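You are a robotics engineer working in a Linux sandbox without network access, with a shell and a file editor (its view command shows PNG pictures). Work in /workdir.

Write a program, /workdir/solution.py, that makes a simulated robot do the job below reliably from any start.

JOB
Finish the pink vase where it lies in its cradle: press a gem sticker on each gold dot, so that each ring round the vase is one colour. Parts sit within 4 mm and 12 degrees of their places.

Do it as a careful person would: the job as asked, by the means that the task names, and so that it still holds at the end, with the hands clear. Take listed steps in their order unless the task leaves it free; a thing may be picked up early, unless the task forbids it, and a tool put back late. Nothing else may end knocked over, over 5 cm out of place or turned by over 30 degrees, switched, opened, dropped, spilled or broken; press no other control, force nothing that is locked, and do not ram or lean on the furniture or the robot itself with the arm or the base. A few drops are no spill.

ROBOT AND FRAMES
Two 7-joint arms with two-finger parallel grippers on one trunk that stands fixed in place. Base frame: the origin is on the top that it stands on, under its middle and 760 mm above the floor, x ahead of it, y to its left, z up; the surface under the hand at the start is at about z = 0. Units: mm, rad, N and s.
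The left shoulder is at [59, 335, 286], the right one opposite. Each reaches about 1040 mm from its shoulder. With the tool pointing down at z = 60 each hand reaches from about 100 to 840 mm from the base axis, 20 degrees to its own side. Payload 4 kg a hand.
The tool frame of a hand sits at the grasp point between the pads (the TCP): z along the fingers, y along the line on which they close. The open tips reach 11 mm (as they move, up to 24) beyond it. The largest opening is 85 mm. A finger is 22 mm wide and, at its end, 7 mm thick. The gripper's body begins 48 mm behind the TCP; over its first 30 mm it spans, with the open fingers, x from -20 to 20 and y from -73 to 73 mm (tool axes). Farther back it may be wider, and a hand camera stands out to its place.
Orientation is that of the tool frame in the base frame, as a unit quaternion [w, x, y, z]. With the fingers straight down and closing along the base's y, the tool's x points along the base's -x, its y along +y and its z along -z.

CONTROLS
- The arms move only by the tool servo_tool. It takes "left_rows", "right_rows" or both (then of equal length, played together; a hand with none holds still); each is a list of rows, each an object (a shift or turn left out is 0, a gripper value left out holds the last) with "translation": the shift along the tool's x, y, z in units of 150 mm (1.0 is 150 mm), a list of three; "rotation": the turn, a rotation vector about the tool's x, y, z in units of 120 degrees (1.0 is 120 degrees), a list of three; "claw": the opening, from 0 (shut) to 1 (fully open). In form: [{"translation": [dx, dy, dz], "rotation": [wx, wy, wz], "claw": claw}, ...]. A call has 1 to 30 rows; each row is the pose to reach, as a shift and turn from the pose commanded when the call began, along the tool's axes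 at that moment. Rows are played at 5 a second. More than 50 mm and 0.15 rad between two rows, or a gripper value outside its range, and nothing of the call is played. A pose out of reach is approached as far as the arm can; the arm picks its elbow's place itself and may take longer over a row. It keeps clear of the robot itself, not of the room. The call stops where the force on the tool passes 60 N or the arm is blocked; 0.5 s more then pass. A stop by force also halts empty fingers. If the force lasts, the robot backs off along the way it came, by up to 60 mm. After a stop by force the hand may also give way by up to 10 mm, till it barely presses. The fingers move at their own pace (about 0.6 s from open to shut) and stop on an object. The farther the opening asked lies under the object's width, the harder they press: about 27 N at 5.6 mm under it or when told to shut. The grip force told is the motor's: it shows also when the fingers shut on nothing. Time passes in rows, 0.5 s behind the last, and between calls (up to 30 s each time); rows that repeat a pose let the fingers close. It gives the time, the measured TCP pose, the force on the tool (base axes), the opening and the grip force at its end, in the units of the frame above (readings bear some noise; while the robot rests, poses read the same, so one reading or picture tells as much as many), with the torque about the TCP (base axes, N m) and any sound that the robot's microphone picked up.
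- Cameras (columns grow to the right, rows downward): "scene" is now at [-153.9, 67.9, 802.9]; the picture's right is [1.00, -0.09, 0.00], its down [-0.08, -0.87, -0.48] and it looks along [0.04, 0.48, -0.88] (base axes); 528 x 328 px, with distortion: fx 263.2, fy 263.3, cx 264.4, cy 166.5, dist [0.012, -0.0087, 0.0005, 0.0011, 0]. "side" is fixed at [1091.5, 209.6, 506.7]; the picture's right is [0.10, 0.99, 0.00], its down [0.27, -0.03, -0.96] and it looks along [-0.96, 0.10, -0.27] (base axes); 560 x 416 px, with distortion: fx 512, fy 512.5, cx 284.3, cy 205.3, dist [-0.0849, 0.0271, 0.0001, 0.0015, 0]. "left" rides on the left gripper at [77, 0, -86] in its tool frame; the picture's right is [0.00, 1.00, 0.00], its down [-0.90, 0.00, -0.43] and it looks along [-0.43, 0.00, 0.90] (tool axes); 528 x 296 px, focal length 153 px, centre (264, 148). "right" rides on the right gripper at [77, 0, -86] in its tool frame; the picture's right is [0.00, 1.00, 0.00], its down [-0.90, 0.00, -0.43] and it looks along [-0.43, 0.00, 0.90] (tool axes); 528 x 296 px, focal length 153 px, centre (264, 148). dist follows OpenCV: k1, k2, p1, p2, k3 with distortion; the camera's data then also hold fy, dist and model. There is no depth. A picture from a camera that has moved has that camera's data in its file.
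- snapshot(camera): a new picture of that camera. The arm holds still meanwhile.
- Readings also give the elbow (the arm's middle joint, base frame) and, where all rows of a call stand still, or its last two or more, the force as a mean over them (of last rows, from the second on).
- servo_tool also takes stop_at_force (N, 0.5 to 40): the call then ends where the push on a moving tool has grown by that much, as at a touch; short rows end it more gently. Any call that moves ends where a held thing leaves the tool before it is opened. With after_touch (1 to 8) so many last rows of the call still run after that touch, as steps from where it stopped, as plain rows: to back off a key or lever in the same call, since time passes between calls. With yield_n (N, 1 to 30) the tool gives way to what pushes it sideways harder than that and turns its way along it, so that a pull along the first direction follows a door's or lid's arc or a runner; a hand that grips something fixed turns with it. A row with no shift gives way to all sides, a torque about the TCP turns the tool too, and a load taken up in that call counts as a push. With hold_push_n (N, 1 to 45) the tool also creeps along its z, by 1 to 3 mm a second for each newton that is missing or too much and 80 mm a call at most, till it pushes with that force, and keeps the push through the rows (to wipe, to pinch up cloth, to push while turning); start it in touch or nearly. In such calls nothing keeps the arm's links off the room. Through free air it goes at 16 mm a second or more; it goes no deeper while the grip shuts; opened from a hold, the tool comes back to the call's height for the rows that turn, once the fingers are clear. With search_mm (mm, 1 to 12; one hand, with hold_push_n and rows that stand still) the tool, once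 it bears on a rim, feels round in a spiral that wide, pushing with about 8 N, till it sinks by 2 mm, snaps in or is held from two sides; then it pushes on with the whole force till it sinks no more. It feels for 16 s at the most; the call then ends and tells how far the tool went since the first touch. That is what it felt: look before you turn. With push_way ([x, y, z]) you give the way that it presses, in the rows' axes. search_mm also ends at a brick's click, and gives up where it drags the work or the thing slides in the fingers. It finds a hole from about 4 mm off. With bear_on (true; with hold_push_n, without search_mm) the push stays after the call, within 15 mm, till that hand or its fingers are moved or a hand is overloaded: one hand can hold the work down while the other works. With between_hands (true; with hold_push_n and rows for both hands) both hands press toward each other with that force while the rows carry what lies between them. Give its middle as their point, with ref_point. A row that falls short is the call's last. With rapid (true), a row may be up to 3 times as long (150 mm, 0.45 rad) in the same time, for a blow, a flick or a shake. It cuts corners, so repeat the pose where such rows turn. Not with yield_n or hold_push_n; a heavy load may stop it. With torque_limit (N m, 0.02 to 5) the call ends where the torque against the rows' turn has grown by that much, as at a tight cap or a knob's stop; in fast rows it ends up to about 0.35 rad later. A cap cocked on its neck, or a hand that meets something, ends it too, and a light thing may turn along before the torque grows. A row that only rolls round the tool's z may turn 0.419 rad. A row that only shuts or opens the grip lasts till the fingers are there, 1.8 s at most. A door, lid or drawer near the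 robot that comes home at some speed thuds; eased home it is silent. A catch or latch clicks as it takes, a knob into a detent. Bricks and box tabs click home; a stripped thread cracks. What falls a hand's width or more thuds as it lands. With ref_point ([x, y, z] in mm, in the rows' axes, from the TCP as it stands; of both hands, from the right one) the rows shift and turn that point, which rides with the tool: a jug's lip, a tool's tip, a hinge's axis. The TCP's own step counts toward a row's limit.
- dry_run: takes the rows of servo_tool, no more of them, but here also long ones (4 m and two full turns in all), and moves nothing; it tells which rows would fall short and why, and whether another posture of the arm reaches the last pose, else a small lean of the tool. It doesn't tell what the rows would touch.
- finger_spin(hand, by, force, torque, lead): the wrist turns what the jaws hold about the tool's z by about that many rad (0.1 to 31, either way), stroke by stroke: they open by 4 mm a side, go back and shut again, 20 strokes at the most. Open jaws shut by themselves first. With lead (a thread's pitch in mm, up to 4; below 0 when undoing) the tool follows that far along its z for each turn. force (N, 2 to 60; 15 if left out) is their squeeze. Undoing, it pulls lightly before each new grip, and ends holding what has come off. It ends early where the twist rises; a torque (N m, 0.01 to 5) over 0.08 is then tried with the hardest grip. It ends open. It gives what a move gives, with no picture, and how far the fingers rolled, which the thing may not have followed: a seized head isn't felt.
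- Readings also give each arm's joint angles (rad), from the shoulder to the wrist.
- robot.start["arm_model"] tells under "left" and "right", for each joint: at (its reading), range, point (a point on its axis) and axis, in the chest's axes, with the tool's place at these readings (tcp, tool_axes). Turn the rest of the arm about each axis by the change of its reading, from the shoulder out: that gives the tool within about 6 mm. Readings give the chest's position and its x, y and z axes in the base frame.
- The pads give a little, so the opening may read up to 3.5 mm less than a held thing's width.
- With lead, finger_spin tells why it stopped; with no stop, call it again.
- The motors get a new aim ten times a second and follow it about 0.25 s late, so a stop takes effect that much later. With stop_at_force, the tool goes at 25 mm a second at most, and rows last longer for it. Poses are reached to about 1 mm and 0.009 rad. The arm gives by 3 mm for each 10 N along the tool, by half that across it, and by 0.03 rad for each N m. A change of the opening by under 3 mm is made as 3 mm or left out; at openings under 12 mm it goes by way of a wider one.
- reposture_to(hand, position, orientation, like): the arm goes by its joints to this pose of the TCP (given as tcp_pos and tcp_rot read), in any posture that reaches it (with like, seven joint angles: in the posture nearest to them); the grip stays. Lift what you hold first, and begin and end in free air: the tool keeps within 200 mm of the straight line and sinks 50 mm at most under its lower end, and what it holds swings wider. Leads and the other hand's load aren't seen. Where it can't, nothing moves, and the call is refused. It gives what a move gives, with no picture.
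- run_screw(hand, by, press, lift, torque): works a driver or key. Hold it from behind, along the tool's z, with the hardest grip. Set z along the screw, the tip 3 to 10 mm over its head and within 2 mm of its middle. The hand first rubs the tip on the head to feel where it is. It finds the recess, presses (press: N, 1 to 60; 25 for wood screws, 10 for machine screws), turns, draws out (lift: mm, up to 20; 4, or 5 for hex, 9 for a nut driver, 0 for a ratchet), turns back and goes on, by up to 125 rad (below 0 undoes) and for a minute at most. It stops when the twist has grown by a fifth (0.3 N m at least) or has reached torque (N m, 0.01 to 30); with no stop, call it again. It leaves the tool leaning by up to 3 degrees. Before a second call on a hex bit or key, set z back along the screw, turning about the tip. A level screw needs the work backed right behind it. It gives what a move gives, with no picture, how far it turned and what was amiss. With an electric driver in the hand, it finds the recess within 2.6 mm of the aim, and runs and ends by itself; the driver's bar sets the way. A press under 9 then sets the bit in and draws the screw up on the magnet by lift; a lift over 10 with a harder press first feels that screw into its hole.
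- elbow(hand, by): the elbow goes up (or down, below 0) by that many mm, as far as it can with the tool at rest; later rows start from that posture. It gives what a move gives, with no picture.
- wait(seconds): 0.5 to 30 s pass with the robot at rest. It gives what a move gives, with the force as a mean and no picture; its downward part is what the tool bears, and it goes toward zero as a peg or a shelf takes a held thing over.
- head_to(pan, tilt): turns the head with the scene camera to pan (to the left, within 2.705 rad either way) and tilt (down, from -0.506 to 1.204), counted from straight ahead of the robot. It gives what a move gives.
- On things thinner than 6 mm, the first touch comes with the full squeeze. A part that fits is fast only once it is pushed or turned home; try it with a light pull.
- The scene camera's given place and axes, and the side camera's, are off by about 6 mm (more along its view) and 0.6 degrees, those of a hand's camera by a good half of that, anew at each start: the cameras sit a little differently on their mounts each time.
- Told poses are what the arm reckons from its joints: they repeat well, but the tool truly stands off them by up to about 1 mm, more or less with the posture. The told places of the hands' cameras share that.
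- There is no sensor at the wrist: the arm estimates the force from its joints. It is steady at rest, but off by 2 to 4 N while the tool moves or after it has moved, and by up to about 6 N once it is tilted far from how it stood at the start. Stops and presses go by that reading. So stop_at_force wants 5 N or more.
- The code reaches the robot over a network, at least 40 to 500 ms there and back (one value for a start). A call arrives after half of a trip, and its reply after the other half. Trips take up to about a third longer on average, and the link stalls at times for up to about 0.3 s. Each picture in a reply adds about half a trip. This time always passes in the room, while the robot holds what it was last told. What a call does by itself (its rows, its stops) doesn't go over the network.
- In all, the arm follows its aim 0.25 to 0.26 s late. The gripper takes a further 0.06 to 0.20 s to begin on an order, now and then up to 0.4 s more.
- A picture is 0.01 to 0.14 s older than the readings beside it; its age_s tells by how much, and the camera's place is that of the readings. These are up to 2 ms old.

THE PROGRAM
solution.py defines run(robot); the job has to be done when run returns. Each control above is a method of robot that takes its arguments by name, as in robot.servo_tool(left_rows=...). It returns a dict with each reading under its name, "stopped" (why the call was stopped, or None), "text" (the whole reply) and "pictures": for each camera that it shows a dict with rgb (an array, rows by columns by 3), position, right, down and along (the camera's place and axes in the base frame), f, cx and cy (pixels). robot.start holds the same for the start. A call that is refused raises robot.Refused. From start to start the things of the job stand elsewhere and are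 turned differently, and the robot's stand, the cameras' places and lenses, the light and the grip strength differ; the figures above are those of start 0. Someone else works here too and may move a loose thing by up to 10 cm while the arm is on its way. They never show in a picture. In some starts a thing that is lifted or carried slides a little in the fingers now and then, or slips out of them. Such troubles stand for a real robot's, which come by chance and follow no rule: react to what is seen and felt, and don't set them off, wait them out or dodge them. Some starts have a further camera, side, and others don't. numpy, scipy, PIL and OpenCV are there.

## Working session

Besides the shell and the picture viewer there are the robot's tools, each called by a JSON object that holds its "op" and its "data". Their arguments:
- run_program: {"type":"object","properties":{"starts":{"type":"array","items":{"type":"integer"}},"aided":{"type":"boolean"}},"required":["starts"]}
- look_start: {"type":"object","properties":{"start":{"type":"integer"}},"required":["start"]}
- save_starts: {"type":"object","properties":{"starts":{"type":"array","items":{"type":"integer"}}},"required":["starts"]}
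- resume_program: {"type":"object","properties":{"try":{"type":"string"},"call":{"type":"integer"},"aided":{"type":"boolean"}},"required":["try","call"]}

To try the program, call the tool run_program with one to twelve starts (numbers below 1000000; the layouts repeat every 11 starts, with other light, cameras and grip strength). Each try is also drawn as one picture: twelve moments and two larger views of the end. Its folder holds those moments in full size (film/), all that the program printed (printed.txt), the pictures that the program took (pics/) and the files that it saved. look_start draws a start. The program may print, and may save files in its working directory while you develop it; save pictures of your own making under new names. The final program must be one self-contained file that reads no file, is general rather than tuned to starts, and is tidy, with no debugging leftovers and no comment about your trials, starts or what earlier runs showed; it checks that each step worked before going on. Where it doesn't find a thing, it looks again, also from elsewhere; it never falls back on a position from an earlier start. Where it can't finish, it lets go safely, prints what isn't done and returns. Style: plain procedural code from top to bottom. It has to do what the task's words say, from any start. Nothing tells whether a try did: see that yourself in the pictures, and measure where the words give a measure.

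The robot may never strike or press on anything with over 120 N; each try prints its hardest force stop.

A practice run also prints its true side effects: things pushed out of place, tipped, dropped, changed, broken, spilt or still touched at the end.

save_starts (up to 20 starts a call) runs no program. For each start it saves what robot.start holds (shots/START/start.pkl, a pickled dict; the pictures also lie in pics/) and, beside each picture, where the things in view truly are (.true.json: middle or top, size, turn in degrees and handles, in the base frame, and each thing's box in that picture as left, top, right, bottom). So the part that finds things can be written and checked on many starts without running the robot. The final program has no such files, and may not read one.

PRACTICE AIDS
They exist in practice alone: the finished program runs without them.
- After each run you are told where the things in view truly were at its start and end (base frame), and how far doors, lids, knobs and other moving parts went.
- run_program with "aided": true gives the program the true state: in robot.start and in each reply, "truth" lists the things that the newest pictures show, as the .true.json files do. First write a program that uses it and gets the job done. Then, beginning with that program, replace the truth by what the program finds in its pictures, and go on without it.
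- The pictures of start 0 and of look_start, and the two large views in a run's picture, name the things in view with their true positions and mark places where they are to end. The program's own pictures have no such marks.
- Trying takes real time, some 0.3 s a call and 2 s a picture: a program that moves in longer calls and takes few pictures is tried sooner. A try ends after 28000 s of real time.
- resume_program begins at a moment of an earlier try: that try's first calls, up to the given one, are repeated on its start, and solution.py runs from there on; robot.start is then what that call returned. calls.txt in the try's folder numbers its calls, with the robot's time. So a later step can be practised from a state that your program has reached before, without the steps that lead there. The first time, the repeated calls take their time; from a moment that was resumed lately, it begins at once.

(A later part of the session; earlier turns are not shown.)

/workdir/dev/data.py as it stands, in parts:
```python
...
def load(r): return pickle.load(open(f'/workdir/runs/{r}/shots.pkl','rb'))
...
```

View /workdir/dev/z.png

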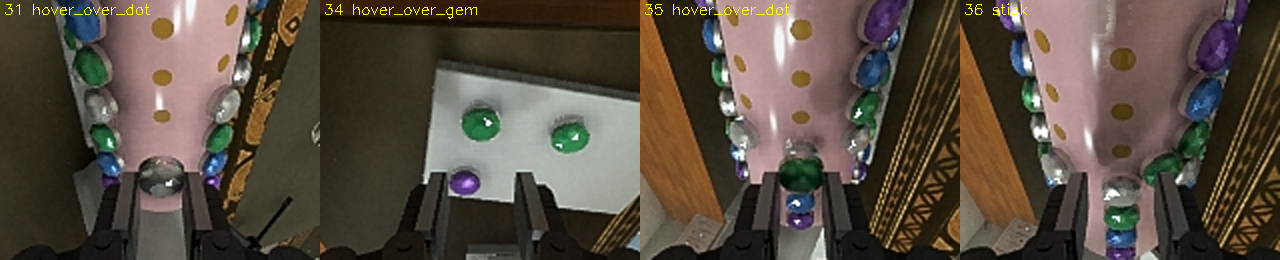

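```bash
cd /workdir/dev; python - <<'E'
import pickle,glob,numpy as np
np.set_printoptions(precision=1,suppress=True)
A=[]
for f in sorted(glob.glob('/workdir/runs/03[12]_*/shots.pkl')):
    S=pickle.load(open(f,'rb'))
    for i,s in enumerate(S):
        if s['tag']!='hover_over_dot': continue
        p,ax=s['pose']; T=[t for t in s['truth'] if t['name']=='gem sticker']; t=min(T,key=lambda t:np.linalg.norm(t['centre']-p-ax@[8,0,18]))
        l=ax.T@(t['centre']-p); A.append([*l,t['tilt']])
        if abs(t['tilt']-22.5)>4 or l[2]>21.5 or abs(l[0]-10)>3: print(f.split('/')[3],i,S[i-1]['tag'],l,t['tilt'],round(s['clock']))
A=np.array(A); print(np.median(A,0),A.std(0))
E
grep -B7 -A10 "released h 4.4" ../runs/032_start128/log.txt | grep -v travel | cut -c1-150; grep -E " (GEM|push|released|done|grip) " ../runs/032_start133/log.txt | sed -n 19,44p | cut -c1-130
```

```text
031_start115 19 take_again [ 5.9  0.4 21.7] 22 164
031_start115 27 take_again [ 6.9  0.4 21.3] 22 268
031_start115 43 hover_over_gem [ 6.8 -0.2 20.7] 23 473
031_start115 55 hover_over_gem [ 6.7  0.3 21.5] 22 636
031_start116 19 hover_over_gem [ 5.  -0.  21.3] 23 175
031_start116 23 take_again [ 7.   0.3 19.8] 23 206
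031_start116 27 hover_over_gem [ 6.9  0.  20.6] 23 248
031_start116 31 hover_over_gem [ 6.5  0.3 21.1] 22 288
031_start116 37 hover_over_gem [ 5.2  0.3 21.7] 22 347
031_start116 58 hover_over_gem [ 6.5 -0.3 20.6] 22 495
031_start116 62 hover_over_gem [ 6.8 -0.3 20.7] 23 535
031_start116 66 hover_over_gem [ 6.   0.2 22.1] 23 585
031_start116 70 take_again [ 6.7  0.1 21.6] 22 620
031_start116 74 hover_over_gem [ 6.7  0.3 20.6] 22 667
031_start116 78 hover_over_gem [ 5.   0.3 21.7] 22 718
031_start116 82 take_again [ 6.5 -0.2 20.5] 23 752
031_start117 15 hover_over_gem [ 6.8 -0.1 20.1] 22 126
031_start117 27 hover_over_gem [ 6.2  0.1 21. ] 22 263
031_start117 56 hover_over_gem [ 6.9 -0.5 20.9] 23 510
031_start117 80 take_again [ 6.9 -0.8 22.3] 22 808
031_start118 15 hover_over_gem [ 6.1  0.3 20.8] 22 119
031_start118 19 hover_over_gem [ 5.6  0.3 21.7] 22 178
031_start118 35 hover_over_gem [ 5.2  0.6 21.3] 22 336
031_start118 39 take_again [ 6.2 -0.3 21.5] 22 365
031_start118 51 hover_over_gem [ 5.6  0.5 21.8] 22 498
031_start118 59 hover_over_gem [ 6.5 -0.  21.3] 22 574
031_start118 63 hover_over_gem [ 5.7 -0.5 21.4] 23 620
031_start119 22 hover_over_gem [ 6.7 -0.2 21.5] 23 197
031_start119 30 hover_over_gem [ 6.6 -0.4 20.4] 23 276
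031_start119 38 hover_over_gem [ 6.  -0.  20.7] 23 344
031_start119 50 hover_over_gem [ 6.2 -0.4 21.2] 23 484
031_start119 54 hover_over_gem [ 5.7  0.1 21. ] 22 524
031_start119 58 hover_over_gem [ 6.4 -1.  21.3] 23 564
031_start120 15 hover_over_gem [ 6.  -0.2 20.9] 22 113
031_start120 23 take_again [ 4.9 -0.4 21.2] 23 191
031_start120 27 hover_over_gem [ 6.1 -0.5 21.1] 22 232
031_start120 39 hover_over_gem [ 6.9  0.4 20.5] 23 355
031_start120 43 hover_over_gem [ 6.7 -0.1 21.8] 23 394
031_start120 47 hover_over_gem [ 6.7 -0.1 21.5] 22 443
031_start120 55 hover_over_gem [ 6.8  0.3 21. ] 22 532
031_start120 59 hover_over_gem [ 7.5 -0.  21.6] 23 578
031_start121 15 hover_over_gem [ 6.8  0.4 20.9] 22 118
031_start121 23 hover_over_gem [ 6.5  0.  19.9] 22 210
031_start121 35 take_again [ 5.6 -0.4 22.2] 23 334
031_start121 39 hover_over_gem [ 5.9  0.  20.3] 23 378
031_start121 47 hover_over_gem [ 9.1 -0.2 22.4] 22 473
031_start121 51 hover_over_gem [ 6.8  0.2 19.7] 23 529
031_start121 55 hover_over_gem [ 7.5 -0.3 21.6] 22 575
031_start122 31 hover_over_gem [ 6.2 -0.1 20. ] 22 316
031_start123 15 hover_over_gem [ 5.6  0.3 20. ] 23 136
031_start123 23 hover_over_gem [ 5.7 -0.3 21.1] 23 241
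031_start123 26 take_again [ 4.6  0.  21.4] 22 271
031_start123 30 take_again [ 4.6  0.2 21.1] 22 312
031_start123 34 take_again [ 5.9  0.1 20.9] 22 349
031_start124 18 hover_over_gem [ 6.4 -0.4 20.1] 22 152
031_start124 26 hover_over_gem [ 6.  -0.1 21.2] 22 256
031_start124 59 hover_over_gem [ 6.3  0.3 21.7] 23 559
031_start124 63 hover_over_gem [ 6.2  0.2 21.5] 23 618
031_start124 67 hover_over_gem [ 6.6 -0.5 21.8] 22 677
031_start124 71 hover_over_gem [ 5.6  0.  21.3] 23 736
031_start124 79 hover_over_gem [ 6.3 -0.4 20.4] 22 822
031_start125 22 take_again [ 5.7  0.3 21.5] 23 209
031_start125 34 hover_over_gem [ 5.9 -0.3 21.1] 23 357
031_start125 37 take_again [ 6.7 -0.1 21.6] 22 386
031_start125 49 hover_over_gem [ 6.7  0.4 20.7] 22 520
031_start125 61 hover_over_gem [ 7.  -0.1 20.2] 22 681
032_start126 15 hover_over_gem [ 6.9 -0.1 21.2] 22 112
032_start126 23 hover_over_gem [ 6.6 -0.2 20.5] 22 208
032_start126 32 hover_over_gem [ 6.6 -0.  20.6] 23 308
032_start126 36 hover_over_gem [ 6.9  0.5 21. ] 23 346
032_start126 40 hover_over_gem [ 6.4  0.6 20.5] 23 394
032_start126 44 hover_over_gem [ 7.   0.1 21.8] 23 447
032_start126 52 hover_over_gem [ 6.1  0.3 20.5] 23 528
032_start126 67 hover_over_gem [ 5.3  0.  21.4] 24 632
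032_start127 15 hover_over_gem [ 6.3  0.4 20.9] 23 116
032_start127 19 hover_over_gem [ 5.8  0.3 21.3] 23 161
032_start127 23 hover_over_gem [ 6.5 -0.1 21.7] 22 206
032_start127 27 hover_over_gem [ 5.6  0.2 21.9] 23 244
032_start127 31 hover_over_gem [ 5.7  0.2 20.2] 22 295
032_start127 35 hover_over_gem [ 6.7 -0.1 20.9] 23 336
032_start127 39 hover_over_gem [ 6.6 -0.  21. ] 22 374
032_start127 43 hover_over_gem [ 6.3 -0.2 21.6] 23 421
032_start127 47 hover_over_gem [ 6.   0.1 21.3] 23 472
032_start127 51 hover_over_gem [ 6.5 -0.1 21.2] 23 516
032_start127 55 hover_over_gem [ 6.  -0.4 22.5] 23 567
032_start128 15 hover_over_gem [ 5.5 -0.9 21.5] 23 128
032_start128 19 hover_over_gem [ 5.4 -0.1 21.3] 22 181
032_start128 23 hover_over_gem [ 6.1 -0.6 21.5] 26 224
032_start128 27 hover_over_gem [ 6.3 -1.1 21.5] 22 266
032_start128 31 hover_over_gem [ 5.5 -0.  22.3] 23 320
032_start128 35 hover_over_gem [ 5.9 -0.5 21.3] 23 361
032_start128 39 hover_over_gem [ 5.   0.2 21. ] 23 405
032_start128 43 hover_over_gem [ 5.2 -0.7 22.7] 21 461
032_start128 47 hover_over_gem [ 5.6  0.2 20.7] 23 517
032_start128 51 hover_over_gem [ 6.1 -0.2 20.7] 23 559
032_start128 55 hover_over_gem [ 6.6 -0.1 21.2] 17 614
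032_start128 58 take_again [ 5.7 -0.5 22.6] 22 640
032_start129 15 hover_over_gem [ 6.6  0.  20.5] 23 146
032_start129 19 hover_over_gem [ 6.  -0.1 21.9] 23 221
032_start129 23 hover_over_gem [ 7.  -0.2 21.5] 23 282
032_start129 31 hover_over_gem [ 5.5 -0.5 21.9] 21 402
032_start129 35 hover_over_gem [ 6.9  0.5 21.3] 22 458
032_start129 39 hover_over_gem [ 6.6  0.6 21.3] 23 514
032_start129 74 hover_over_gem [ 6.8  0.1 21.3] 19 903
032_start129 78 hover_over_gem [ 6.5  0.5 21.2] 23 956
032_start130 15 hover_over_gem [ 6.8 -0.8 21.1] 22 126
032_start130 27 hover_over_gem [ 6.6  0.1 21.4] 23 273
032_start130 31 hover_over_gem [ 6.3 -0.7 21.6] 22 331
032_start130 39 hover_over_gem [ 6.7 -0.1 21. ] 22 418
032_start130 43 hover_over_gem [ 6.6 -0.4 20.2] 23 482
032_start130 47 hover_over_gem [ 6.2 -0.7 21. ] 23 535
032_start130 51 hover_over_gem [ 7.  -0.8 20.3] 22 579
032_start131 15 hover_over_gem [ 6.9 -0.4 21.5] 23 130
032_start131 18 take_again [ 7.1 -0.2 21.7] 23 155
032_start131 22 hover_over_gem [ 6.8  0.2 20.6] 22 209
032_start131 26 hover_over_gem [ 7.   0.5 21. ] 23 258
032_start131 34 hover_over_gem [ 6.9 -0.1 21. ] 23 364
032_start131 38 hover_over_gem [ 6.5  0.4 21. ] 23 413
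032_start131 42 hover_over_gem [ 6.4 -0.2 21.3] 23 458
032_start131 50 hover_over_gem [ 6.9 -0.  21.2] 22 572
032_start131 54 hover_over_gem [ 6.7 -0.2 20.8] 22 618
032_start132 15 hover_over_gem [ 6.6 -0.7 20.2] 22 125
032_start132 23 hover_over_gem [ 6.9 -0.8 20.9] 22 225
032_start132 35 hover_over_gem [ 6.4 -0.5 19.9] 23 377
032_start132 39 hover_over_gem [ 6.3 -0.2 21.8] 22 424
032_start132 43 hover_over_gem [ 6.3 -0.5 21.5] 23 479
032_start132 47 hover_over_gem [ 6.3 -0.4 21.2] 23 537
032_start132 51 hover_over_gem [ 7.   0.2 21. ] 22 581
032_start133 15 hover_over_gem [ 4.8  0.2 20.9] 23 130
032_start133 18 take_again [ 5.1  0.3 20.3] 23 157
032_start133 22 hover_over_gem [ 5.6 -0.2 20.4] 23 215
032_start133 26 hover_over_gem [ 5.8  0.6 21.6] 19 260
032_start133 30 hover_over_gem [ 6.7 -0.1 21.6] 26 302
032_start133 34 hover_over_gem [ 6.6  1.6 20.6] 23 357
032_start133 38 hover_over_gem [ 6.2  0.2 22. ] 23 407
032_start133 42 hover_over_gem [ 6.9  0.7 20.4] 22 448
032_start133 46 hover_over_gem [ 5.4  0.2 21.4] 23 510
032_start133 50 hover_over_gem [ 7.4  1.2 21.8] 23 566
032_start133 54 take_again [ 6.3  0.7 22.2] 22 597
032_start133 58 take_again [ 6.4  1.2 21.5] 23 630
032_start133 62 hover_over_gem [ 5.6  0.2 21.5] 23 677
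032_start133 66 hover_over_gem [ 6.4  1.3 20. ] 22 722
032_start134 15 hover_over_gem [ 6.5  0.5 20.4] 22 132
032_start134 19 hover_over_gem [ 6.7 -0.3 20.4] 22 192
032_start134 23 hover_over_gem [ 6.6 -0.5 20.7] 22 249
032_start134 31 hover_over_gem [ 6.8  0.3 21. ] 22 367
032_start134 35 hover_over_gem [ 6.3  0.3 21.2] 22 416
032_start134 39 hover_over_gem [ 6.2 -0.  20. ] 22 471
032_start134 43 hover_over_gem [ 6.  -0.2 21.1] 23 533
032_start134 47 hover_over_gem [ 6.8 -0.2 21. ] 22 593
032_start134 55 hover_over_gem [ 6.  -0.  20.6] 23 698
032_start135 15 hover_over_gem [ 6.2  0.1 20.9] 22 126
032_start135 35 hover_over_gem [ 7.4 -0.5 23.6] 23 369
032_start135 80 hover_over_gem [ 6.7 -0.5 20.5] 20 726
032_start135 84 hover_over_gem [ 5.9 -0.1 21.7] 26 785
032_start135 88 hover_over_gem [ 6.3 -0.4 20.5] 20 832
032_start136 19 hover_over_gem [ 7.  -0.3 21.7] 23 177
032_start136 23 hover_over_gem [ 6.6 -0.  20.2] 23 222
032_start136 27 hover_over_gem [ 6.4 -0.2 20.9] 23 267
032_start136 50 hover_over_gem [ 6.4  0.2 21.6] 22 458
032_start136 62 hover_over_gem [ 6.1 -0.2 20.5] 22 590
[ 6.8 -0.1 21.  22. ] [0.8 0.4 0.6 0.8]
297 #30 hover [0.99 0.15 0.  ] [0. 0.] 0.90 lean 26 true [ 0.8  -0.84 -0.35]
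306 #30 push 3.0:3.1 0.2 -0.1 0.0 1.3 3.6 6.8 -3.0:-0.9
307 #30 settle 0.6 0.6 0.0
309 #30 grip 19.7
320 #31 dot [-0.59 -0.11 -0.25] held 0.9 1.67
329 #31 push 7.0:6.9 -0.6 -0.6 -0.5 1.9 3.8 6.6 2.2:4.4
335 #32 released h 4.4 slide 0.8 true [ 0.2  -2.45  0.89]
338 #33 done 0.4 -2.7 1.67 true [ 0.2  -2.45  0.89]
338 #33 GEM [ 82.14 753.03   9.  ] [101.92 529.04 102.28]
342 #34 hover [-1.08 -0.05  0.  ] [-0.83 -0.56] 2.86 lean 20 true [ 0.01 -0.99 -0.35]
351 #34 push 3.0:2.6 0.2 0.6 0.5 2.1 3.3 5.6 -3.0:-0.9
352 #34 settle 0.6 0.6 -0.1
354 #34 grip 20.0
361 #35 dot [-0.67 -1.02  0.28] held -2.5 2.87
374 #35 push 7.0:7.2 0.1 0.4 0.4 0.4 0.7 0.6 0.2 1.1 3.9 4.1 -1.0:0.9
271 #26 push 7.0:6.9 -0.5 -0.5 -0.0 -0.1 0.0 0.5 3.2 5.9 0.6:2.2
277 #27 released h 2.2 slide -0.1 true [-0.51 -0.98  1.48]
280 #28 done -0.1 -1.0 2.70 true [-0.51 -0.98  1.48]
280 #28 GEM [  88.3  -702.92    9.  ] [   0.11 -505.1   101.79]
293 #29 push 3.0:3.0 0.2 0.3 0.1 2.4 4.8 -2.0:0.1
296 #29 grip 19.7
313 #30 push 7.0:7.2 -0.8 -1.1 -1.1 -0.5 1.6 1.3 4.9 1.4:2.8
319 #31 released h 2.8 slide -0.1 true [-0.36 -0.21  1.58]
322 #32 done 0.3 -2.6 1.51 true [-0.36 -0.21  1.58]
322 #32 GEM [  33.82 -145.03    9.  ] [  32.56 -505.37  102.18]
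342 #33 push 3.0:2.8 -0.1 0.0 0.9 3.3 6.7 -2.0:-0.0
345 #33 grip 20.0
371 #34 push 7.0:7.3 -0.0 0.0 -0.2 -0.2 -0.3 -0.3 -0.2 3.3 2.6 7.6 -1.0:1.1
377 #35 released h 1.1 slide 0.4 true [-0.65 -0.47  0.58]
380 #36 done 0.2 -0.6 1.38 true [-0.65 -0.47  0.58]
380 #36 GEM [ 130.89 -757.42    9.  ] [  -0.14 -528.72  101.35]
393 #37 push 3.0:3.2 -0.5 0.1 -0.1 2.1 4.1 -2.0:0.4
400 #37 grip 19.1
418 #38 push 7.0:7.1 -0.1 -0.7 -0.8 -0.3 1.3 3.4 3.3 6.8 0.6:3.0
424 #39 released h 3.0 slide 0.5 true [-0.27 -0.32  1.89]
428 #40 done 0.1 -1.7 2.71 true [-0.27 -0.32  1.89]
428 #40 GEM [  41.06 -697.96    9.  ] [  32.39 -529.    101.87]
440 #41 push 3.0:2.6 -0.2 -0.8 0.7 0.7 4.5 -2.0:0.1
443 #41 grip 20.0
462 #42 push 7.0:6.9 -0.0 -0.0 -0.8 -0.4 -0.0 -0.2 -0.4 1.0 2.7 6.3 -1.0:1.0
468 #43 released h 1.0 slide -0.2 true [-0.77  1.29  0.93]
```

```bash
cd /workdir; wc -l dev/prog.py; sed -n 1,330p dev/prog.py
```

```text
969 dev/prog.py
"""Presses a gem sticker on each gold dot of the pink vase, so that each ring is one colour."""
from contextlib import suppress
from types import SimpleNamespace
import pickle  # dev

import cv2
import numpy as np
from scipy.ndimage import map_coordinates
from scipy.optimize import least_squares
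from scipy.spatial.transform import Rotation

UP = np.array([0.0, 0.0, 1.0])

# The hand and the arm (mm). Places on the hand are in tool axes, with the fingers shut.
FINGER_CORNER = np.array([11.0, 0.0, 24.0])  # the fingers' end on the camera's side
SEEN_TIP = np.array([8.4, 0.0, 23.5])  # where the rounded fingertips end in a picture
CAMERA_PLACE = np.array([77.0, 0.0, -86.0])
CAMERA_AXES = Rotation.from_euler("zy", [90, -25.5], degrees=True).as_matrix()  # right, down, along
WRIST_PLACE = np.array([0.0, 0.0, -310.0])
LEAST_FOLD = 258.0  # the wrist cannot come much nearer to the shoulder than this
MOUNT_DOUBT = np.array([3, 3, 5, 0.007, 0.007, 0.007])  # how far the camera may sit off its told place
POSE_DOUBT = 0.7  # how far the hand may stand off its told place
POST_ROOM = 150.0  # kept free round the head's post if possible
REACH = 650.0
PARK_HEIGHT = 380.0
SAFE_HEIGHT = 165.0
SWING_RADIUS = 105.0
SWING_LEAN = np.radians(32)
LEAST_LEAN = np.radians(20)
HOVER = 35.0
OPEN = 29.0
LIGHT_SQUEEZE = 0.9  # how far under a gem's width a light grip is told to go

# The work (mm).
VASE_RADIUS = 42.0
VASE_TOP = 106.0
TILE_TOP = 9.0
GEM_WIDTHS = (18.4, 21.0)
CROWN = [(5.5, 9.9), (6.7, 9.9), (11.4, 5.3)]  # heights and radii of a gem's coloured part
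BASE = [(0.7, 9.6)]  # the mirror-like part under it
FACETS = [(6.2, 8.8), (9.0, 6.5), (11.4, 3.0)]  # where its colour is read
STAND_OUT = 1.5  # how far a held gem stands out beyond the fingers
IN_HAND_TRUST = 0.55  # the weight of a held gem's picture against the place where it was taken

PALE = 4.4  # the log brightness that parts the gems' tiles from the table
ROUND = np.linspace(0, 2 * np.pi, 32, endpoint=False)
CIRCLE = np.column_stack([np.cos(ROUND), np.sin(ROUND)])


class Trouble(Exception):
    """A step did not work."""


class Short(Trouble):
    """The arm did not reach a pose."""


class Slipped(Trouble):
    """The gem has left the fingers."""


class Missing(Trouble):
    """A thing is not where it was seen."""


# ---------------------------------------------------------------- geometry

def length(vector):
    return np.linalg.norm(vector, axis=-1)


def unit(vector):
    return vector / length(vector)


def across(vector, normal):
    """The part of a vector that lies in the plane with this normal."""
    return vector - normal * (vector @ normal)[..., None]


def turn(axis, angle):
    return Rotation.from_rotvec(np.asarray(axis) * angle).as_matrix()


def plane_axes(normal):
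    first = unit(across(np.array([0.0, 1.0, 0.0]), normal))
    return np.array([first, np.cross(normal, first)])


def grid(normal, reach, step):
    ticks = np.arange(-reach, reach + step / 2, step)
    return np.stack(np.meshgrid(ticks, ticks), -1) @ plane_axes(normal)


def gather(points, reach):
    """Groups points that lie together; returns the indices of each group."""
    groups = []
    for index, point in enumerate(points):
        near = [group for group in groups if length(points[group].mean(0) - point) < reach]
        if near:
            near[0].append(index)
        else:
            groups.append([index])
    return groups


def tool_axes(normal, out, lean):
    """Fingers toward a surface, the camera on the side `out`, the wrist leaning that way."""
    out = unit(across(out, normal))
    x = out * np.cos(lean) - normal * np.sin(lean)
    z = -out * np.sin(lean) - normal * np.cos(lean)
    return np.column_stack([x, np.cross(z, x), z])


def pose_over(foot, normal, out, lean):
    """The pose with the fingers either side of a gem at `foot`, their ends on the surface."""
    axes = tool_axes(normal, out, lean)
    overlap = max(1.2 / np.tan(lean), 2.0)
    return foot + unit(across(out, normal)) * overlap - axes @ FINGER_CORNER, axes


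def shifted(pose, shift):
    return pose[0] + shift, pose[1]


def outward(arm, point):
    return unit(across(point - arm.shoulder, UP))


def bearing(arm, point):
    return np.arctan2(*(point - arm.shoulder)[1::-1])


def within_reach(arm, point):
    own_side = point[1] * np.sign(arm.shoulder[1]) > 40
    return own_side and 70 < length(across(point - arm.shoulder, UP)) < REACH and abs(bearing(arm, point)) < 2.3


def within_fold(arm, pose):
    return length(pose[0] + pose[1] @ WRIST_PLACE - arm.shoulder) >= LEAST_FOLD


def unfolded(arm, pose):
    """A pose in free air, leaned outward as far as the arm needs."""
    place, axes = pose
    step = turn(np.cross(UP, outward(arm, place)), 0.02)
    for _ in range(40):
        if within_fold(arm, (place, axes)):
            break
        axes = step @ axes
    return place, axes


def least_lean(arm, foot, normal, out):
    """The smallest lean at which the arm reaches a place so near to its base, or None."""
    for lean in np.arange(LEAST_LEAN, 2 * LEAST_LEAN, np.radians(2)):
        pose = pose_over(foot, normal, out, lean)
        if within_fold(arm, pose) and within_fold(arm, shifted(pose, normal * 45)):
            return lean
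    return None


def plan_grasp(arm, foot, least):
    """The side and lean with which to take a gem: as upright as may be, and clear of the post."""
    options = []
    for yaw in np.radians(np.arange(-75, 76, 15)):
        out = turn(UP, yaw) @ outward(arm, foot)
        lean = least_lean(arm, foot, UP, out)
        if lean is not None:
            lean = max(lean, least)
            place, axes = pose_over(foot, UP, out, lean)
            room = min(length((place + axes @ part)[:2]) for part in (CAMERA_PLACE, WRIST_PLACE))
            options.append((lean + 0.1 * abs(yaw) + 0.01 * max(POST_ROOM - room, 0), out, lean))
    if not options:
        raise Trouble("a gem lies out of the hand's reach")
    return min(options, key=lambda option: option[0])[1:]


# ---------------------------------------------------------------- moving

def make_arm(robot, hand):
    joints = np.array(robot.start["arm_model"][hand]["point"]) + robot.start["chest position"]
    arm = SimpleNamespace(robot=robot, hand=hand, reply=robot.start, mount=np.zeros(6), taken_at=None,
                          shoulder=np.append(joints[0, :2], joints[1, 2]))
    arm.aim = measured_pose(arm)
    return arm


def reading(arm, name):
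    return np.array(arm.reply[f"{arm.hand}_{name}"])


def measured_pose(arm):
    return reading(arm, "tcp_pos"), Rotation.from_quat(np.roll(reading(arm, "tcp_rot"), -1)).as_matrix()


def play(arm, poses, opening=None):
    """Plays one row for each pose, with the fingers told to an opening (mm), or to one for each row.

    The rows are rounded as the robot rounds them, so that `arm.aim` stays the pose it is told to hold.
    """
    claws = [{} if width is None else {"claw": float(width) / 85} for width in np.broadcast_to(opening, len(poses))]
    for first in range(0, len(poses), 30):
        place, axes = arm.aim
        steps = [((axes.T @ (p - place)).round(1), Rotation.from_matrix(axes.T @ r).as_rotvec().round(3))
                 for p, r in poses[first:first + 30]]
        rows = [{"translation": (shift / 150).tolist(), "rotation": (twist / np.radians(120)).tolist(), **claw}
                for (shift, twist), claw in zip(steps, claws[first:])]
        arm.reply = arm.robot.servo_tool(**{f"{arm.hand}_rows": rows})
        arm.aim = place + axes @ steps[-1][0], axes @ turn(steps[-1][1], 1)
        extra = [x for x in arm.reply['text'].split('\n') if not x.startswith(('left_', 'right_', 'clock', 'chest', 'head', 'truth', 'left joints', 'right joints'))]  # dev
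        if extra: log(arm, 'TEXT', extra)  # dev
        if arm.reply["stopped"]:
            arm.aim = measured_pose(arm)
            kind = Slipped if "left the tool" in arm.reply["stopped"] else Trouble
            raise kind(f"the arm was stopped: {arm.reply['stopped']}")
        if "out of reach" in arm.reply["text"]:
            arm.aim = measured_pose(arm)
            raise Short("the arm fell short of a pose")


def line(start, goal, step=25.0, sweep=0.135):
    """Poses on the straight way to a goal, at most `step` mm and `sweep` rad apart."""
    twist = Rotation.from_matrix(start[1].T @ goal[1]).as_rotvec()
    count = int(np.ceil(max(length(goal[0] - start[0]) / step, length(twist) / sweep, 1)))
    return [(start[0] + (goal[0] - start[0]) * share, start[1] @ turn(twist, share))
            for share in np.arange(1, count + 1) / count]


def move(arm, goal, opening=None, step=25.0, rest=1):
    """Goes straight to a pose and rests there for some rows."""
    play(arm, line(arm.aim, goal, step) + [goal] * rest, opening)


def approach(arm, goal):
    """Goes as near to a pose as the arm gets."""
    with suppress(Short):
        move(arm, goal)


def set_fingers(arm, opening):
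    play(arm, [arm.aim] * 4, opening)


def raised(pose, height):
    return shifted(pose, UP * max(height - pose[0][2], 0))


def tucked(arm, angle):
    """The pose close to the arm's base in which the hand swings round it."""
    out = turn(UP, angle)[:, 0]
    return across(arm.shoulder, UP) + out * SWING_RADIUS + UP * SAFE_HEIGHT, tool_axes(UP, out, SWING_LEAN)


def way_to(arm, goal):
    """Poses that lead to a goal above the vase, and tightly round the front of the arm's base."""
    stops = [raised(arm.aim, SAFE_HEIGHT), raised(goal, SAFE_HEIGHT)]
    start, end = bearing(arm, arm.aim[0]), bearing(arm, goal[0])
    if abs(end - start) > 1.0:
        stops[1:1] = [tucked(arm, angle) for angle in np.linspace(start, end, int(abs(end - start) / 0.13) + 2)]
    poses = [arm.aim]
    for stop in stops + [goal]:
        for pose in line(poses[-1], unfolded(arm, stop)):
            poses += line(poses[-1], unfolded(arm, pose), 45.0, 0.145)
    return poses[1:] + [goal] * 2


def take_posture(arm, spot):
    """Brings the hand high over the way to a spot, with the elbow up and the camera facing outward."""
    approach(arm, raised(arm.aim, PARK_HEIGHT))
    log(arm, 'POSTURE', reading(arm, 'joint angles'))  # dev
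    angle = np.clip(bearing(arm, spot), -1.1, 1.1)
    out = turn(UP, angle)[:, 0]
    place, axes = across(arm.shoulder, UP) + out * 320 + UP * 330, tool_axes(UP, out, 0)
    arm.reply = arm.robot.reposture_to(hand=arm.hand, position=place.tolist(),
                                       orientation=np.roll(Rotation.from_matrix(axes).as_quat(), 1).tolist(),
                                       like=[-np.sign(arm.shoulder[1]) * angle, 0.1, 0, 1.7, 0, 1.35, 0])
    arm.aim = place, axes
    if arm.reply["stopped"] or length(measured_pose(arm)[0] - place) > 10:
        arm.aim = measured_pose(arm)
        raise Trouble("the arm did not reach its working posture")


def travel(arm, goal, opening=None):
    """Goes to a pose in free air, with the elbow kept up."""
    try:
        play(arm, way_to(arm, goal), opening)
    except Short:
        take_posture(arm, arm.aim[0])
        play(arm, way_to(arm, goal), opening)
    log(arm, 'travel miss %.1f' % length(measured_pose(arm)[0] - goal[0]), goal[0].round(), reading(arm, 'joint angles').round(1))  # dev
    if length(measured_pose(arm)[0] - goal[0]) > 2:
        arm.aim = measured_pose(arm)[0], arm.aim[1]
        move(arm, goal, rest=2)
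    if 0.9 < abs(reading(arm, "joint angles")[2]) < 2.0:
        arm.reply = arm.robot.elbow(hand=arm.hand, by=300)


def park(arm):
    """Puts a hand high and straight ahead of its shoulder, out of the other's way."""
    approach(arm, raised(arm.aim, PARK_HEIGHT))
    place, axes = arm.aim
    swing = turn(UP, -bearing(arm, place))
    approach(arm, (arm.shoulder + swing @ (place - arm.shoulder), swing @ axes))


def height_over(arm, pose, normal):
    return (measured_pose(arm)[0] - pose[0]) @ normal


def push_down(arm, pose, normal, start, step, force):
    """Lowers the hand in steps from `start` above a pose until it pushes so hard; returns its height then."""
    move(arm, shifted(pose, normal * start), step=12, rest=2)
    free = reading(arm, "contact_force") @ normal
    o = ['%.1f:%.1f' % (start, height_over(arm, pose, normal))]  # dev
    for height in start - step * np.arange(1, 16):
        move(arm, shifted(pose, normal * height))
        o.append('%.1f' % (reading(arm, "contact_force") @ normal - free))  # dev
        if reading(arm, "contact_force") @ normal - free > force:
            log(arm, 'push', *o, '%.1f:%.1f' % (height, height_over(arm, pose, normal)))  # dev
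            return height_over(arm, pose, normal)
    raise Missing("no surface was felt")


def settle(arm, pose, normal, height):
    """Brings the hand to a height above a pose, making up for what the arm lags."""
    aim = height
    for _ in range(4):
        move(arm, shifted(pose, normal * aim), step=8, rest=2)
        miss = height_over(arm, pose, normal) - height
```

```bash
cd /workdir; sed -n 330,660p dev/prog.py
```

```text
        miss = height_over(arm, pose, normal) - height
        if abs(miss) < 0.35:
            break
        aim -= miss
    log(arm, 'settle %.1f %.1f %.1f' % (height, aim, miss))  # dev


def holds_gem(arm):
    return GEM_WIDTHS[0] / 2 < reading(arm, "width") < GEM_WIDTHS[1]


def grip_rim(arm):
    """Shuts the fingers on a gem; unless they have it by its rim, they open again and False is returned."""
    with suppress(Slipped):
        set_fingers(arm, 0)
    log(arm, 'grip', reading(arm, 'width'))  # dev
    if GEM_WIDTHS[0] < reading(arm, "width") < GEM_WIDTHS[1]:
        return True
    set_fingers(arm, OPEN)
    return False


# ---------------------------------------------------------------- pictures

def make_view(picture):
    """A picture with its camera's data, and its colours as logarithms."""
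    return SimpleNamespace(logs=np.log(picture["rgb"].astype(np.float32) + 8), place=np.array(picture["position"]),
                           axes=np.column_stack([picture["right"], picture["down"], picture["along"]]),
                           focal=picture["f"], centre=np.array([picture["cx"], picture["cy"]]))


def remounted(view, error):
    """The view with the error of the camera's mount (a shift and a turn) taken out."""
    return SimpleNamespace(**{**vars(view), "place": view.place + view.axes @ error[:3],
                              "axes": view.axes @ turn(error[3:], 1)})


def look(arm):
    """A view from the hand's camera, placed by the hand's own pose."""
    reply = arm.robot.snapshot(camera=arm.hand)
    SHOTS.append(dict(pic=reply['pictures'][arm.hand], truth=reply.get('truth'), pose=measured_pose(arm), mount=arm.mount.copy(), tag=__import__('sys')._getframe(1).f_code.co_name, clock=arm.reply['clock'], own=(reply.get(arm.hand + '_tcp_pos'), reply.get(arm.hand + '_tcp_rot'))))  # dev
    view = make_view(reply["pictures"][arm.hand])
    place, axes = measured_pose(arm)
    view.place, view.axes = place + axes @ CAMERA_PLACE, axes @ CAMERA_AXES
    return remounted(view, arm.mount)


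def look_at(arm, point, out, distance, yaw=0, roll=0, lean=0, back=0):
    """A view from above a point (angles in degrees), or from as near to there as the arm gets."""
    normal = turn(out, np.radians(roll)) @ UP
    axes = tool_axes(normal, turn(UP, np.radians(yaw)) @ out, np.radians(lean))
    try:
        travel(arm, unfolded(arm, (point + normal * distance - out * back, axes)))
    except Short:
        set_fingers(arm, None)
    return look(arm)


def head_views(robot):
    """Views from the head: as it stands, and then turned to either side."""
    yield make_view(robot.snapshot(camera="scene")["pictures"]["scene"])
    pan = robot.start["head pan, tilt"][0]
    for other in (pan + 0.3, pan - 0.4, 0.0, -pan, pan):
        robot.head_to(pan=other, tilt=1.05)
        yield make_view(robot.snapshot(camera="scene")["pictures"]["scene"])


def project(view, points):
    local = (points - view.place) @ view.axes
    return view.centre + view.focal * local[..., :2] / np.maximum(local[..., 2:], 1e-3)


def on_plane(view, pixels, point, normal):
    """Where the rays through some pixels meet a plane."""
    rays = (pixels - view.centre) / view.focal @ view.axes[:, :2].T + view.axes[:, 2]
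    return view.place + rays * ((point - view.place) @ normal / (rays @ normal))[..., None]


def sample(view, pixels):
    """The log colours at some pixels; not a number outside the picture."""
    places = [pixels[..., 1], pixels[..., 0]]
    return np.stack([map_coordinates(view.logs[..., k], places, order=1, cval=np.nan) for k in range(3)], -1)


def tint(logs):
    """Red and blue against green, which leaves the brightness out."""
    return logs[..., [0, 2]] - logs[..., 1:2]


def red_and_blue(logs):
    return np.moveaxis(tint(logs), -1, 0)


def is_pink(logs):
    red, blue = red_and_blue(logs)
    return ((red + blue > 0.08) & (red > 0.06) & (red < 0.65) & (blue > -0.25) & (blue < 0.6 * red + 0.03)
            & (logs[..., 0] > 3.7))


def is_vivid(logs):
    """Green, blue or purple, as the coloured gems are."""
    red, blue = red_and_blue(logs)
    return ((red < -0.3) | (blue > 0.35)) & (logs.max(-1) > 3.9)


def hue(logs):
    """The middle colour of some samples as a point on the unit circle, or zero if it is white."""
    middle = np.nanmedian(tint(logs), axis=0)
    return unit(middle) if length(middle) > 0.28 else np.zeros(2)


def same_colour(one, other):
    return length(one - other) < 0.6


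def smooth(view):
    return cv2.GaussianBlur(view.logs, (0, 0), 0.6)


def grown(mask, pixels):
    return cv2.dilate(mask.astype(np.uint8), np.ones((2 * pixels + 1,) * 2, np.uint8)) > 0


def patches(mask, least):
    """Each connected patch of a mask that has at least so many pixels."""
    count, labels, stats, _ = cv2.connectedComponentsWithStats(mask.astype(np.uint8))
    return [labels == label for label in range(1, count) if stats[label, cv2.CC_STAT_AREA] >= least]


def pixels_of(mask):
    return np.argwhere(mask)[:, ::-1].astype(float)


def patch_on_level(view, patch, height):
    """The middle of a patch that lies at some height, and about how many mm2 it covers."""
    middle = on_plane(view, pixels_of(patch).mean(0), UP * height, UP)
    depth = max((middle - view.place) @ view.axes[:, 2], 0)
    return middle, patch.sum() * (depth / view.focal) ** 2


# ---------------------------------------------------------------- finding the vase and its dots

def vases_in(view):
    """Pink patches that may be the vase, with their middles; those that have gems beside them first."""
    logs = smooth(view)
    magenta = tint(logs).sum(-1)
    pink = is_pink(logs) & (magenta > np.median(magenta[length(tint(logs)) < 0.25]) + 0.14)
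    pink = cv2.morphologyEx(pink.astype(np.uint8), cv2.MORPH_OPEN, np.ones((3, 3)))
    vivid = is_vivid(view.logs)
    found = []
    for patch in patches(pink, 20):
        middle, area = patch_on_level(view, patch, VASE_TOP - 15)
        if 1500 < area < 30000:
            found.append((vivid[grown(patch, 4)].mean(), area, across(middle, UP) + UP * VASE_TOP, patch))
    return [entry[2:] for entry in sorted(found, key=lambda entry: entry[:2], reverse=True)]


def centre_on_vase(arm, spot):
    """Looks down near a spot until the vase is under the hand; returns its top and the way it lies."""
    height = spot[2]
    for distance in (190, 150, 150):
        view = look_at(arm, spot, outward(arm, spot), distance)
        near = [(top, patch) for top, patch in vases_in(view) if length(top - spot) < 200 and within_reach(arm, top)]
        if not near:
            break
        top, patch = near[0]
        if distance == 150 and length(top - spot) < 40:
            places = on_plane(view, pixels_of(patch), UP * (VASE_TOP - 15), UP)
            outline = cv2.minAreaRect(places[:, :2].astype(np.float32))
            (x, y), sides, angle = outline
            axis = turn(UP, np.radians(angle + 90 * (sides[1] > sides[0])))[:, 0]
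            return np.array([x, y, height]), axis * np.sign(axis @ outward(arm, top))
        spot = top
    raise Missing("the vase does not show under the hand")


def dot_pixels(view):
    """The middles of the gold spots that have pink all round them, or pink overexposed to white."""
    logs = smooth(view)
    pink = is_pink(logs) | ((logs[..., 0] > np.log(250)) & (logs[..., 2] > np.log(215)))
    red, blue = red_and_blue(logs)
    share = cv2.blur(pink.astype(np.float32), (21, 21))
    yellowness = cv2.blur(blue * pink, (21, 21)) / np.maximum(share, 0.01) - blue
    found = []
    for patch in patches((yellowness > 0.19) & (red > 0.03) & (share > 0.2), 3):
        rim = grown(patch, 2) & ~grown(patch, 1)
        if patch.sum() < 500 and pink[rim].mean() > 0.8 and yellowness[patch].max() > 0.26:
            found.append(np.average(pixels_of(patch), 0, yellowness[patch] - 0.15))
    return np.reshape(found, (-1, 2))


def fingertip_pixel(views, guess):
    """Where the slit between the shut fingers ends in the picture: they alone are dark in all views."""
    light = np.exp(np.max([view.logs.mean(-1) for view in views], axis=0))
    column, row = np.round(guess).astype(int)
    fall = -np.diff(light[row - 16:row + 17, column - 3:column + 4].mean(1))
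    top = row - 15.5 + peak(fall)
    band = light[int(top) + 2:int(top) + 5, column - 13:column + 14].mean(0)
    return np.array([column - 13 + peak(np.sort(band)[6] - band), top])


def peak(values):
    """Where a row of values is highest, to a fraction of a step."""
    near = np.abs(np.arange(len(values)) - values.argmax()) <= 1
    return np.average(np.flatnonzero(near), weights=np.maximum(values[near], 1e-6))


def measure_dots(views, tip):
    """Fits the dots' places and the error of the camera's mount to all views at once.

    `tip` is where the fingers ended in the last view, or None if the mount is known already.
    """
    sights = [(number, pixel) for number, view in enumerate(views) for pixel in dot_pixels(view)]
    rough = np.array([on_plane(views[number], pixel, UP * (VASE_TOP - 3), UP) for number, pixel in sights])
    groups = [group for group in gather(rough, 11.0) if len({sights[k][0] for k in group}) >= 3]
    if not groups:
        return np.zeros((0, 3)), np.zeros(6)
    doubt = np.concatenate([MOUNT_DOUBT * (1e-3 if tip is None else 1), np.full(3 * len(views), POSE_DOUBT)])
    tip_pixel = None if tip is None else fingertip_pixel(views, project(views[-1], tip))

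    def misfit(unknown):
        sways = unknown[6:len(doubt)].reshape(-1, 3)
        true_views = [remounted(view, unknown[:6]) for view in views]
        errors = [(project(true_views[sights[k][0]], dot + sways[sights[k][0]]) - sights[k][1]) / 0.2
                  for dot, group in zip(unknown[len(doubt):].reshape(-1, 3), groups) for k in group]
        if tip is not None:
            errors.append((project(true_views[-1], tip) - tip_pixel) / 0.05)
        return np.concatenate(errors + [unknown[:len(doubt)] / doubt])

    start = np.concatenate([0 * doubt] + [rough[group].mean(0) for group in groups])
    fit = least_squares(misfit, start, loss="soft_l1", f_scale=3, x_scale="jac")
    LOG.append(('BA', len(groups), [len(g) for g in groups], 'rms %.2f' % (0.2 * np.sqrt(np.mean(fit.fun[:-len(doubt)] ** 2))), fit.x[:3], fit.x[3:6] * 57.3, tip_pixel, 'sway %.1f' % abs(fit.x[6:len(doubt)]).max()))  # dev
    return fit.x[len(doubt):].reshape(-1, 3), fit.x[:6]


def fit_axis(dots, top, axis):
    """The vase's axis, as a point and a direction, from the dots on it and its rough place."""
    side = np.cross(UP, axis)

    def axis_for(unknown):
        return top + side * unknown[0] + UP * (unknown[1] - VASE_RADIUS), turn(UP, unknown[2]) @ axis

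    def misfit(unknown):
        centre, way = axis_for(unknown)
        return np.append((length(across(dots - centre, way)) - VASE_RADIUS) / 0.3, unknown / [4, 1, 0.05])

    return axis_for(least_squares(misfit, np.zeros(3), loss="soft_l1", x_scale="jac").x)


def ring_colour(views, centre, axis):
    """The colour of the gems that already sit round a point on the vase's axis."""
    normals = np.array([turn(axis, angle) @ UP for angle in np.radians(np.arange(-90, 91, 2))])
    places = centre + normals * (VASE_RADIUS + 7)
    samples = []
    for view in views:
        sight = across(view.place - places, axis)
        facing = (sight * normals).sum(1) > 0.5 * length(sight)
        samples += [sample(view, project(view, places[facing] + axis * shift)) for shift in (-3, 0, 3)]
    samples = np.vstack(samples)
    vivid = is_vivid(samples)
    return hue(samples[vivid]) if vivid.mean() > 0.006 else np.zeros(2)


def survey_vase(arm, spot):
    """The vase near a spot: its top, and its bare dots from the arm's base outward, each with its ring's colour."""
    take_posture(arm, spot)
    set_fingers(arm, 0)
    top, axis = centre_on_vase(arm, spot)
    views = [look_at(arm, top, axis, 150, back=25),
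             look_at(arm, top, axis, 110, yaw=55, back=10),
             look_at(arm, top, axis, 100, roll=30, lean=10, back=35),
             look_at(arm, top, axis, 75, lean=20, back=15),
             look_at(arm, top, axis, 100, roll=-30, lean=10, back=35),
             look_at(arm, top, axis, 110, yaw=-55, back=10)]
    arm.reply = arm.robot.wait(seconds=0.5)
    place, axes = measured_pose(arm)
    take_posture(arm, top)
    dots, error = measure_dots(views, None if arm.mount.any() else place + axes @ SEEN_TIP)
    arm.mount = arm.mount + error
    views = [remounted(view, error) for view in views]
    log(arm, 'rough', top, axis)  # dev
    centre, axis = fit_axis(dots, top, axis)
    log(arm, 'fine', centre, axis, *(LOG.pop() if LOG else []))  # dev
    sites = []
    for dot in sorted(dots, key=lambda dot: dot @ axis):
        radial = across(dot - centre, axis)
        if abs(length(radial) - VASE_RADIUS) < 3:
            sites.append(SimpleNamespace(dot=dot, normal=unit(radial), axis=axis,
                                         colour=ring_colour(views, dot - radial, axis)))
            log(arm, 'site', dot, unit(radial), '%.1f' % length(radial), sites[-1].colour)  # dev
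    return SimpleNamespace(top=centre + UP * VASE_RADIUS, sites=sites)


def find_vase(robot, arms):
    """Finds the vase and brings the nearer hand to it; returns that arm and the vase."""
    for view in head_views(robot):
        for spot, _ in vases_in(view)[:3]:
            arm, other = sorted(arms, key=lambda arm: length(arm.shoulder - spot))
            if within_reach(arm, spot):
                park(other)
                with suppress(Missing):
                    vase = survey_vase(arm, spot)
                    if vase.sites:
                        return arm, vase
                take_posture(arm, spot)
    raise Trouble("no pink vase with gold dots was found")


# ---------------------------------------------------------------- finding gems

def circles(foot, normal, rims):
    """Points on some circles of a gem, each given by its height and radius."""
    return np.vstack([foot + normal * height + radius * CIRCLE @ plane_axes(normal) for height, radius in rims])


def outline(view, foot, normal, rims):
    """Pixels on the outline of a gem, one for each direction of CIRCLE."""
    pixels = project(view, circles(foot, normal, rims))
    return pixels[np.argmax(pixels @ CIRCLE.T, axis=0)]


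def edge_worth(colour_step, light_step):
    """How much the steps in colour and in brightness across a line make it an edge, from 0 to 3."""
    return np.nan_to_num(2 * np.tanh(length(tint(colour_step)) / 0.35) + np.tanh(np.abs(light_step.mean(-1)) / 0.12))


def outline_score(view, foot, normal, shifts):
    """How well a gem's outline fits the picture at each of some shifts from `foot`."""
    middle = foot + normal * 6
    moved = (project(view, middle + shifts) - project(view, middle))[:, None]
    steps = []
```

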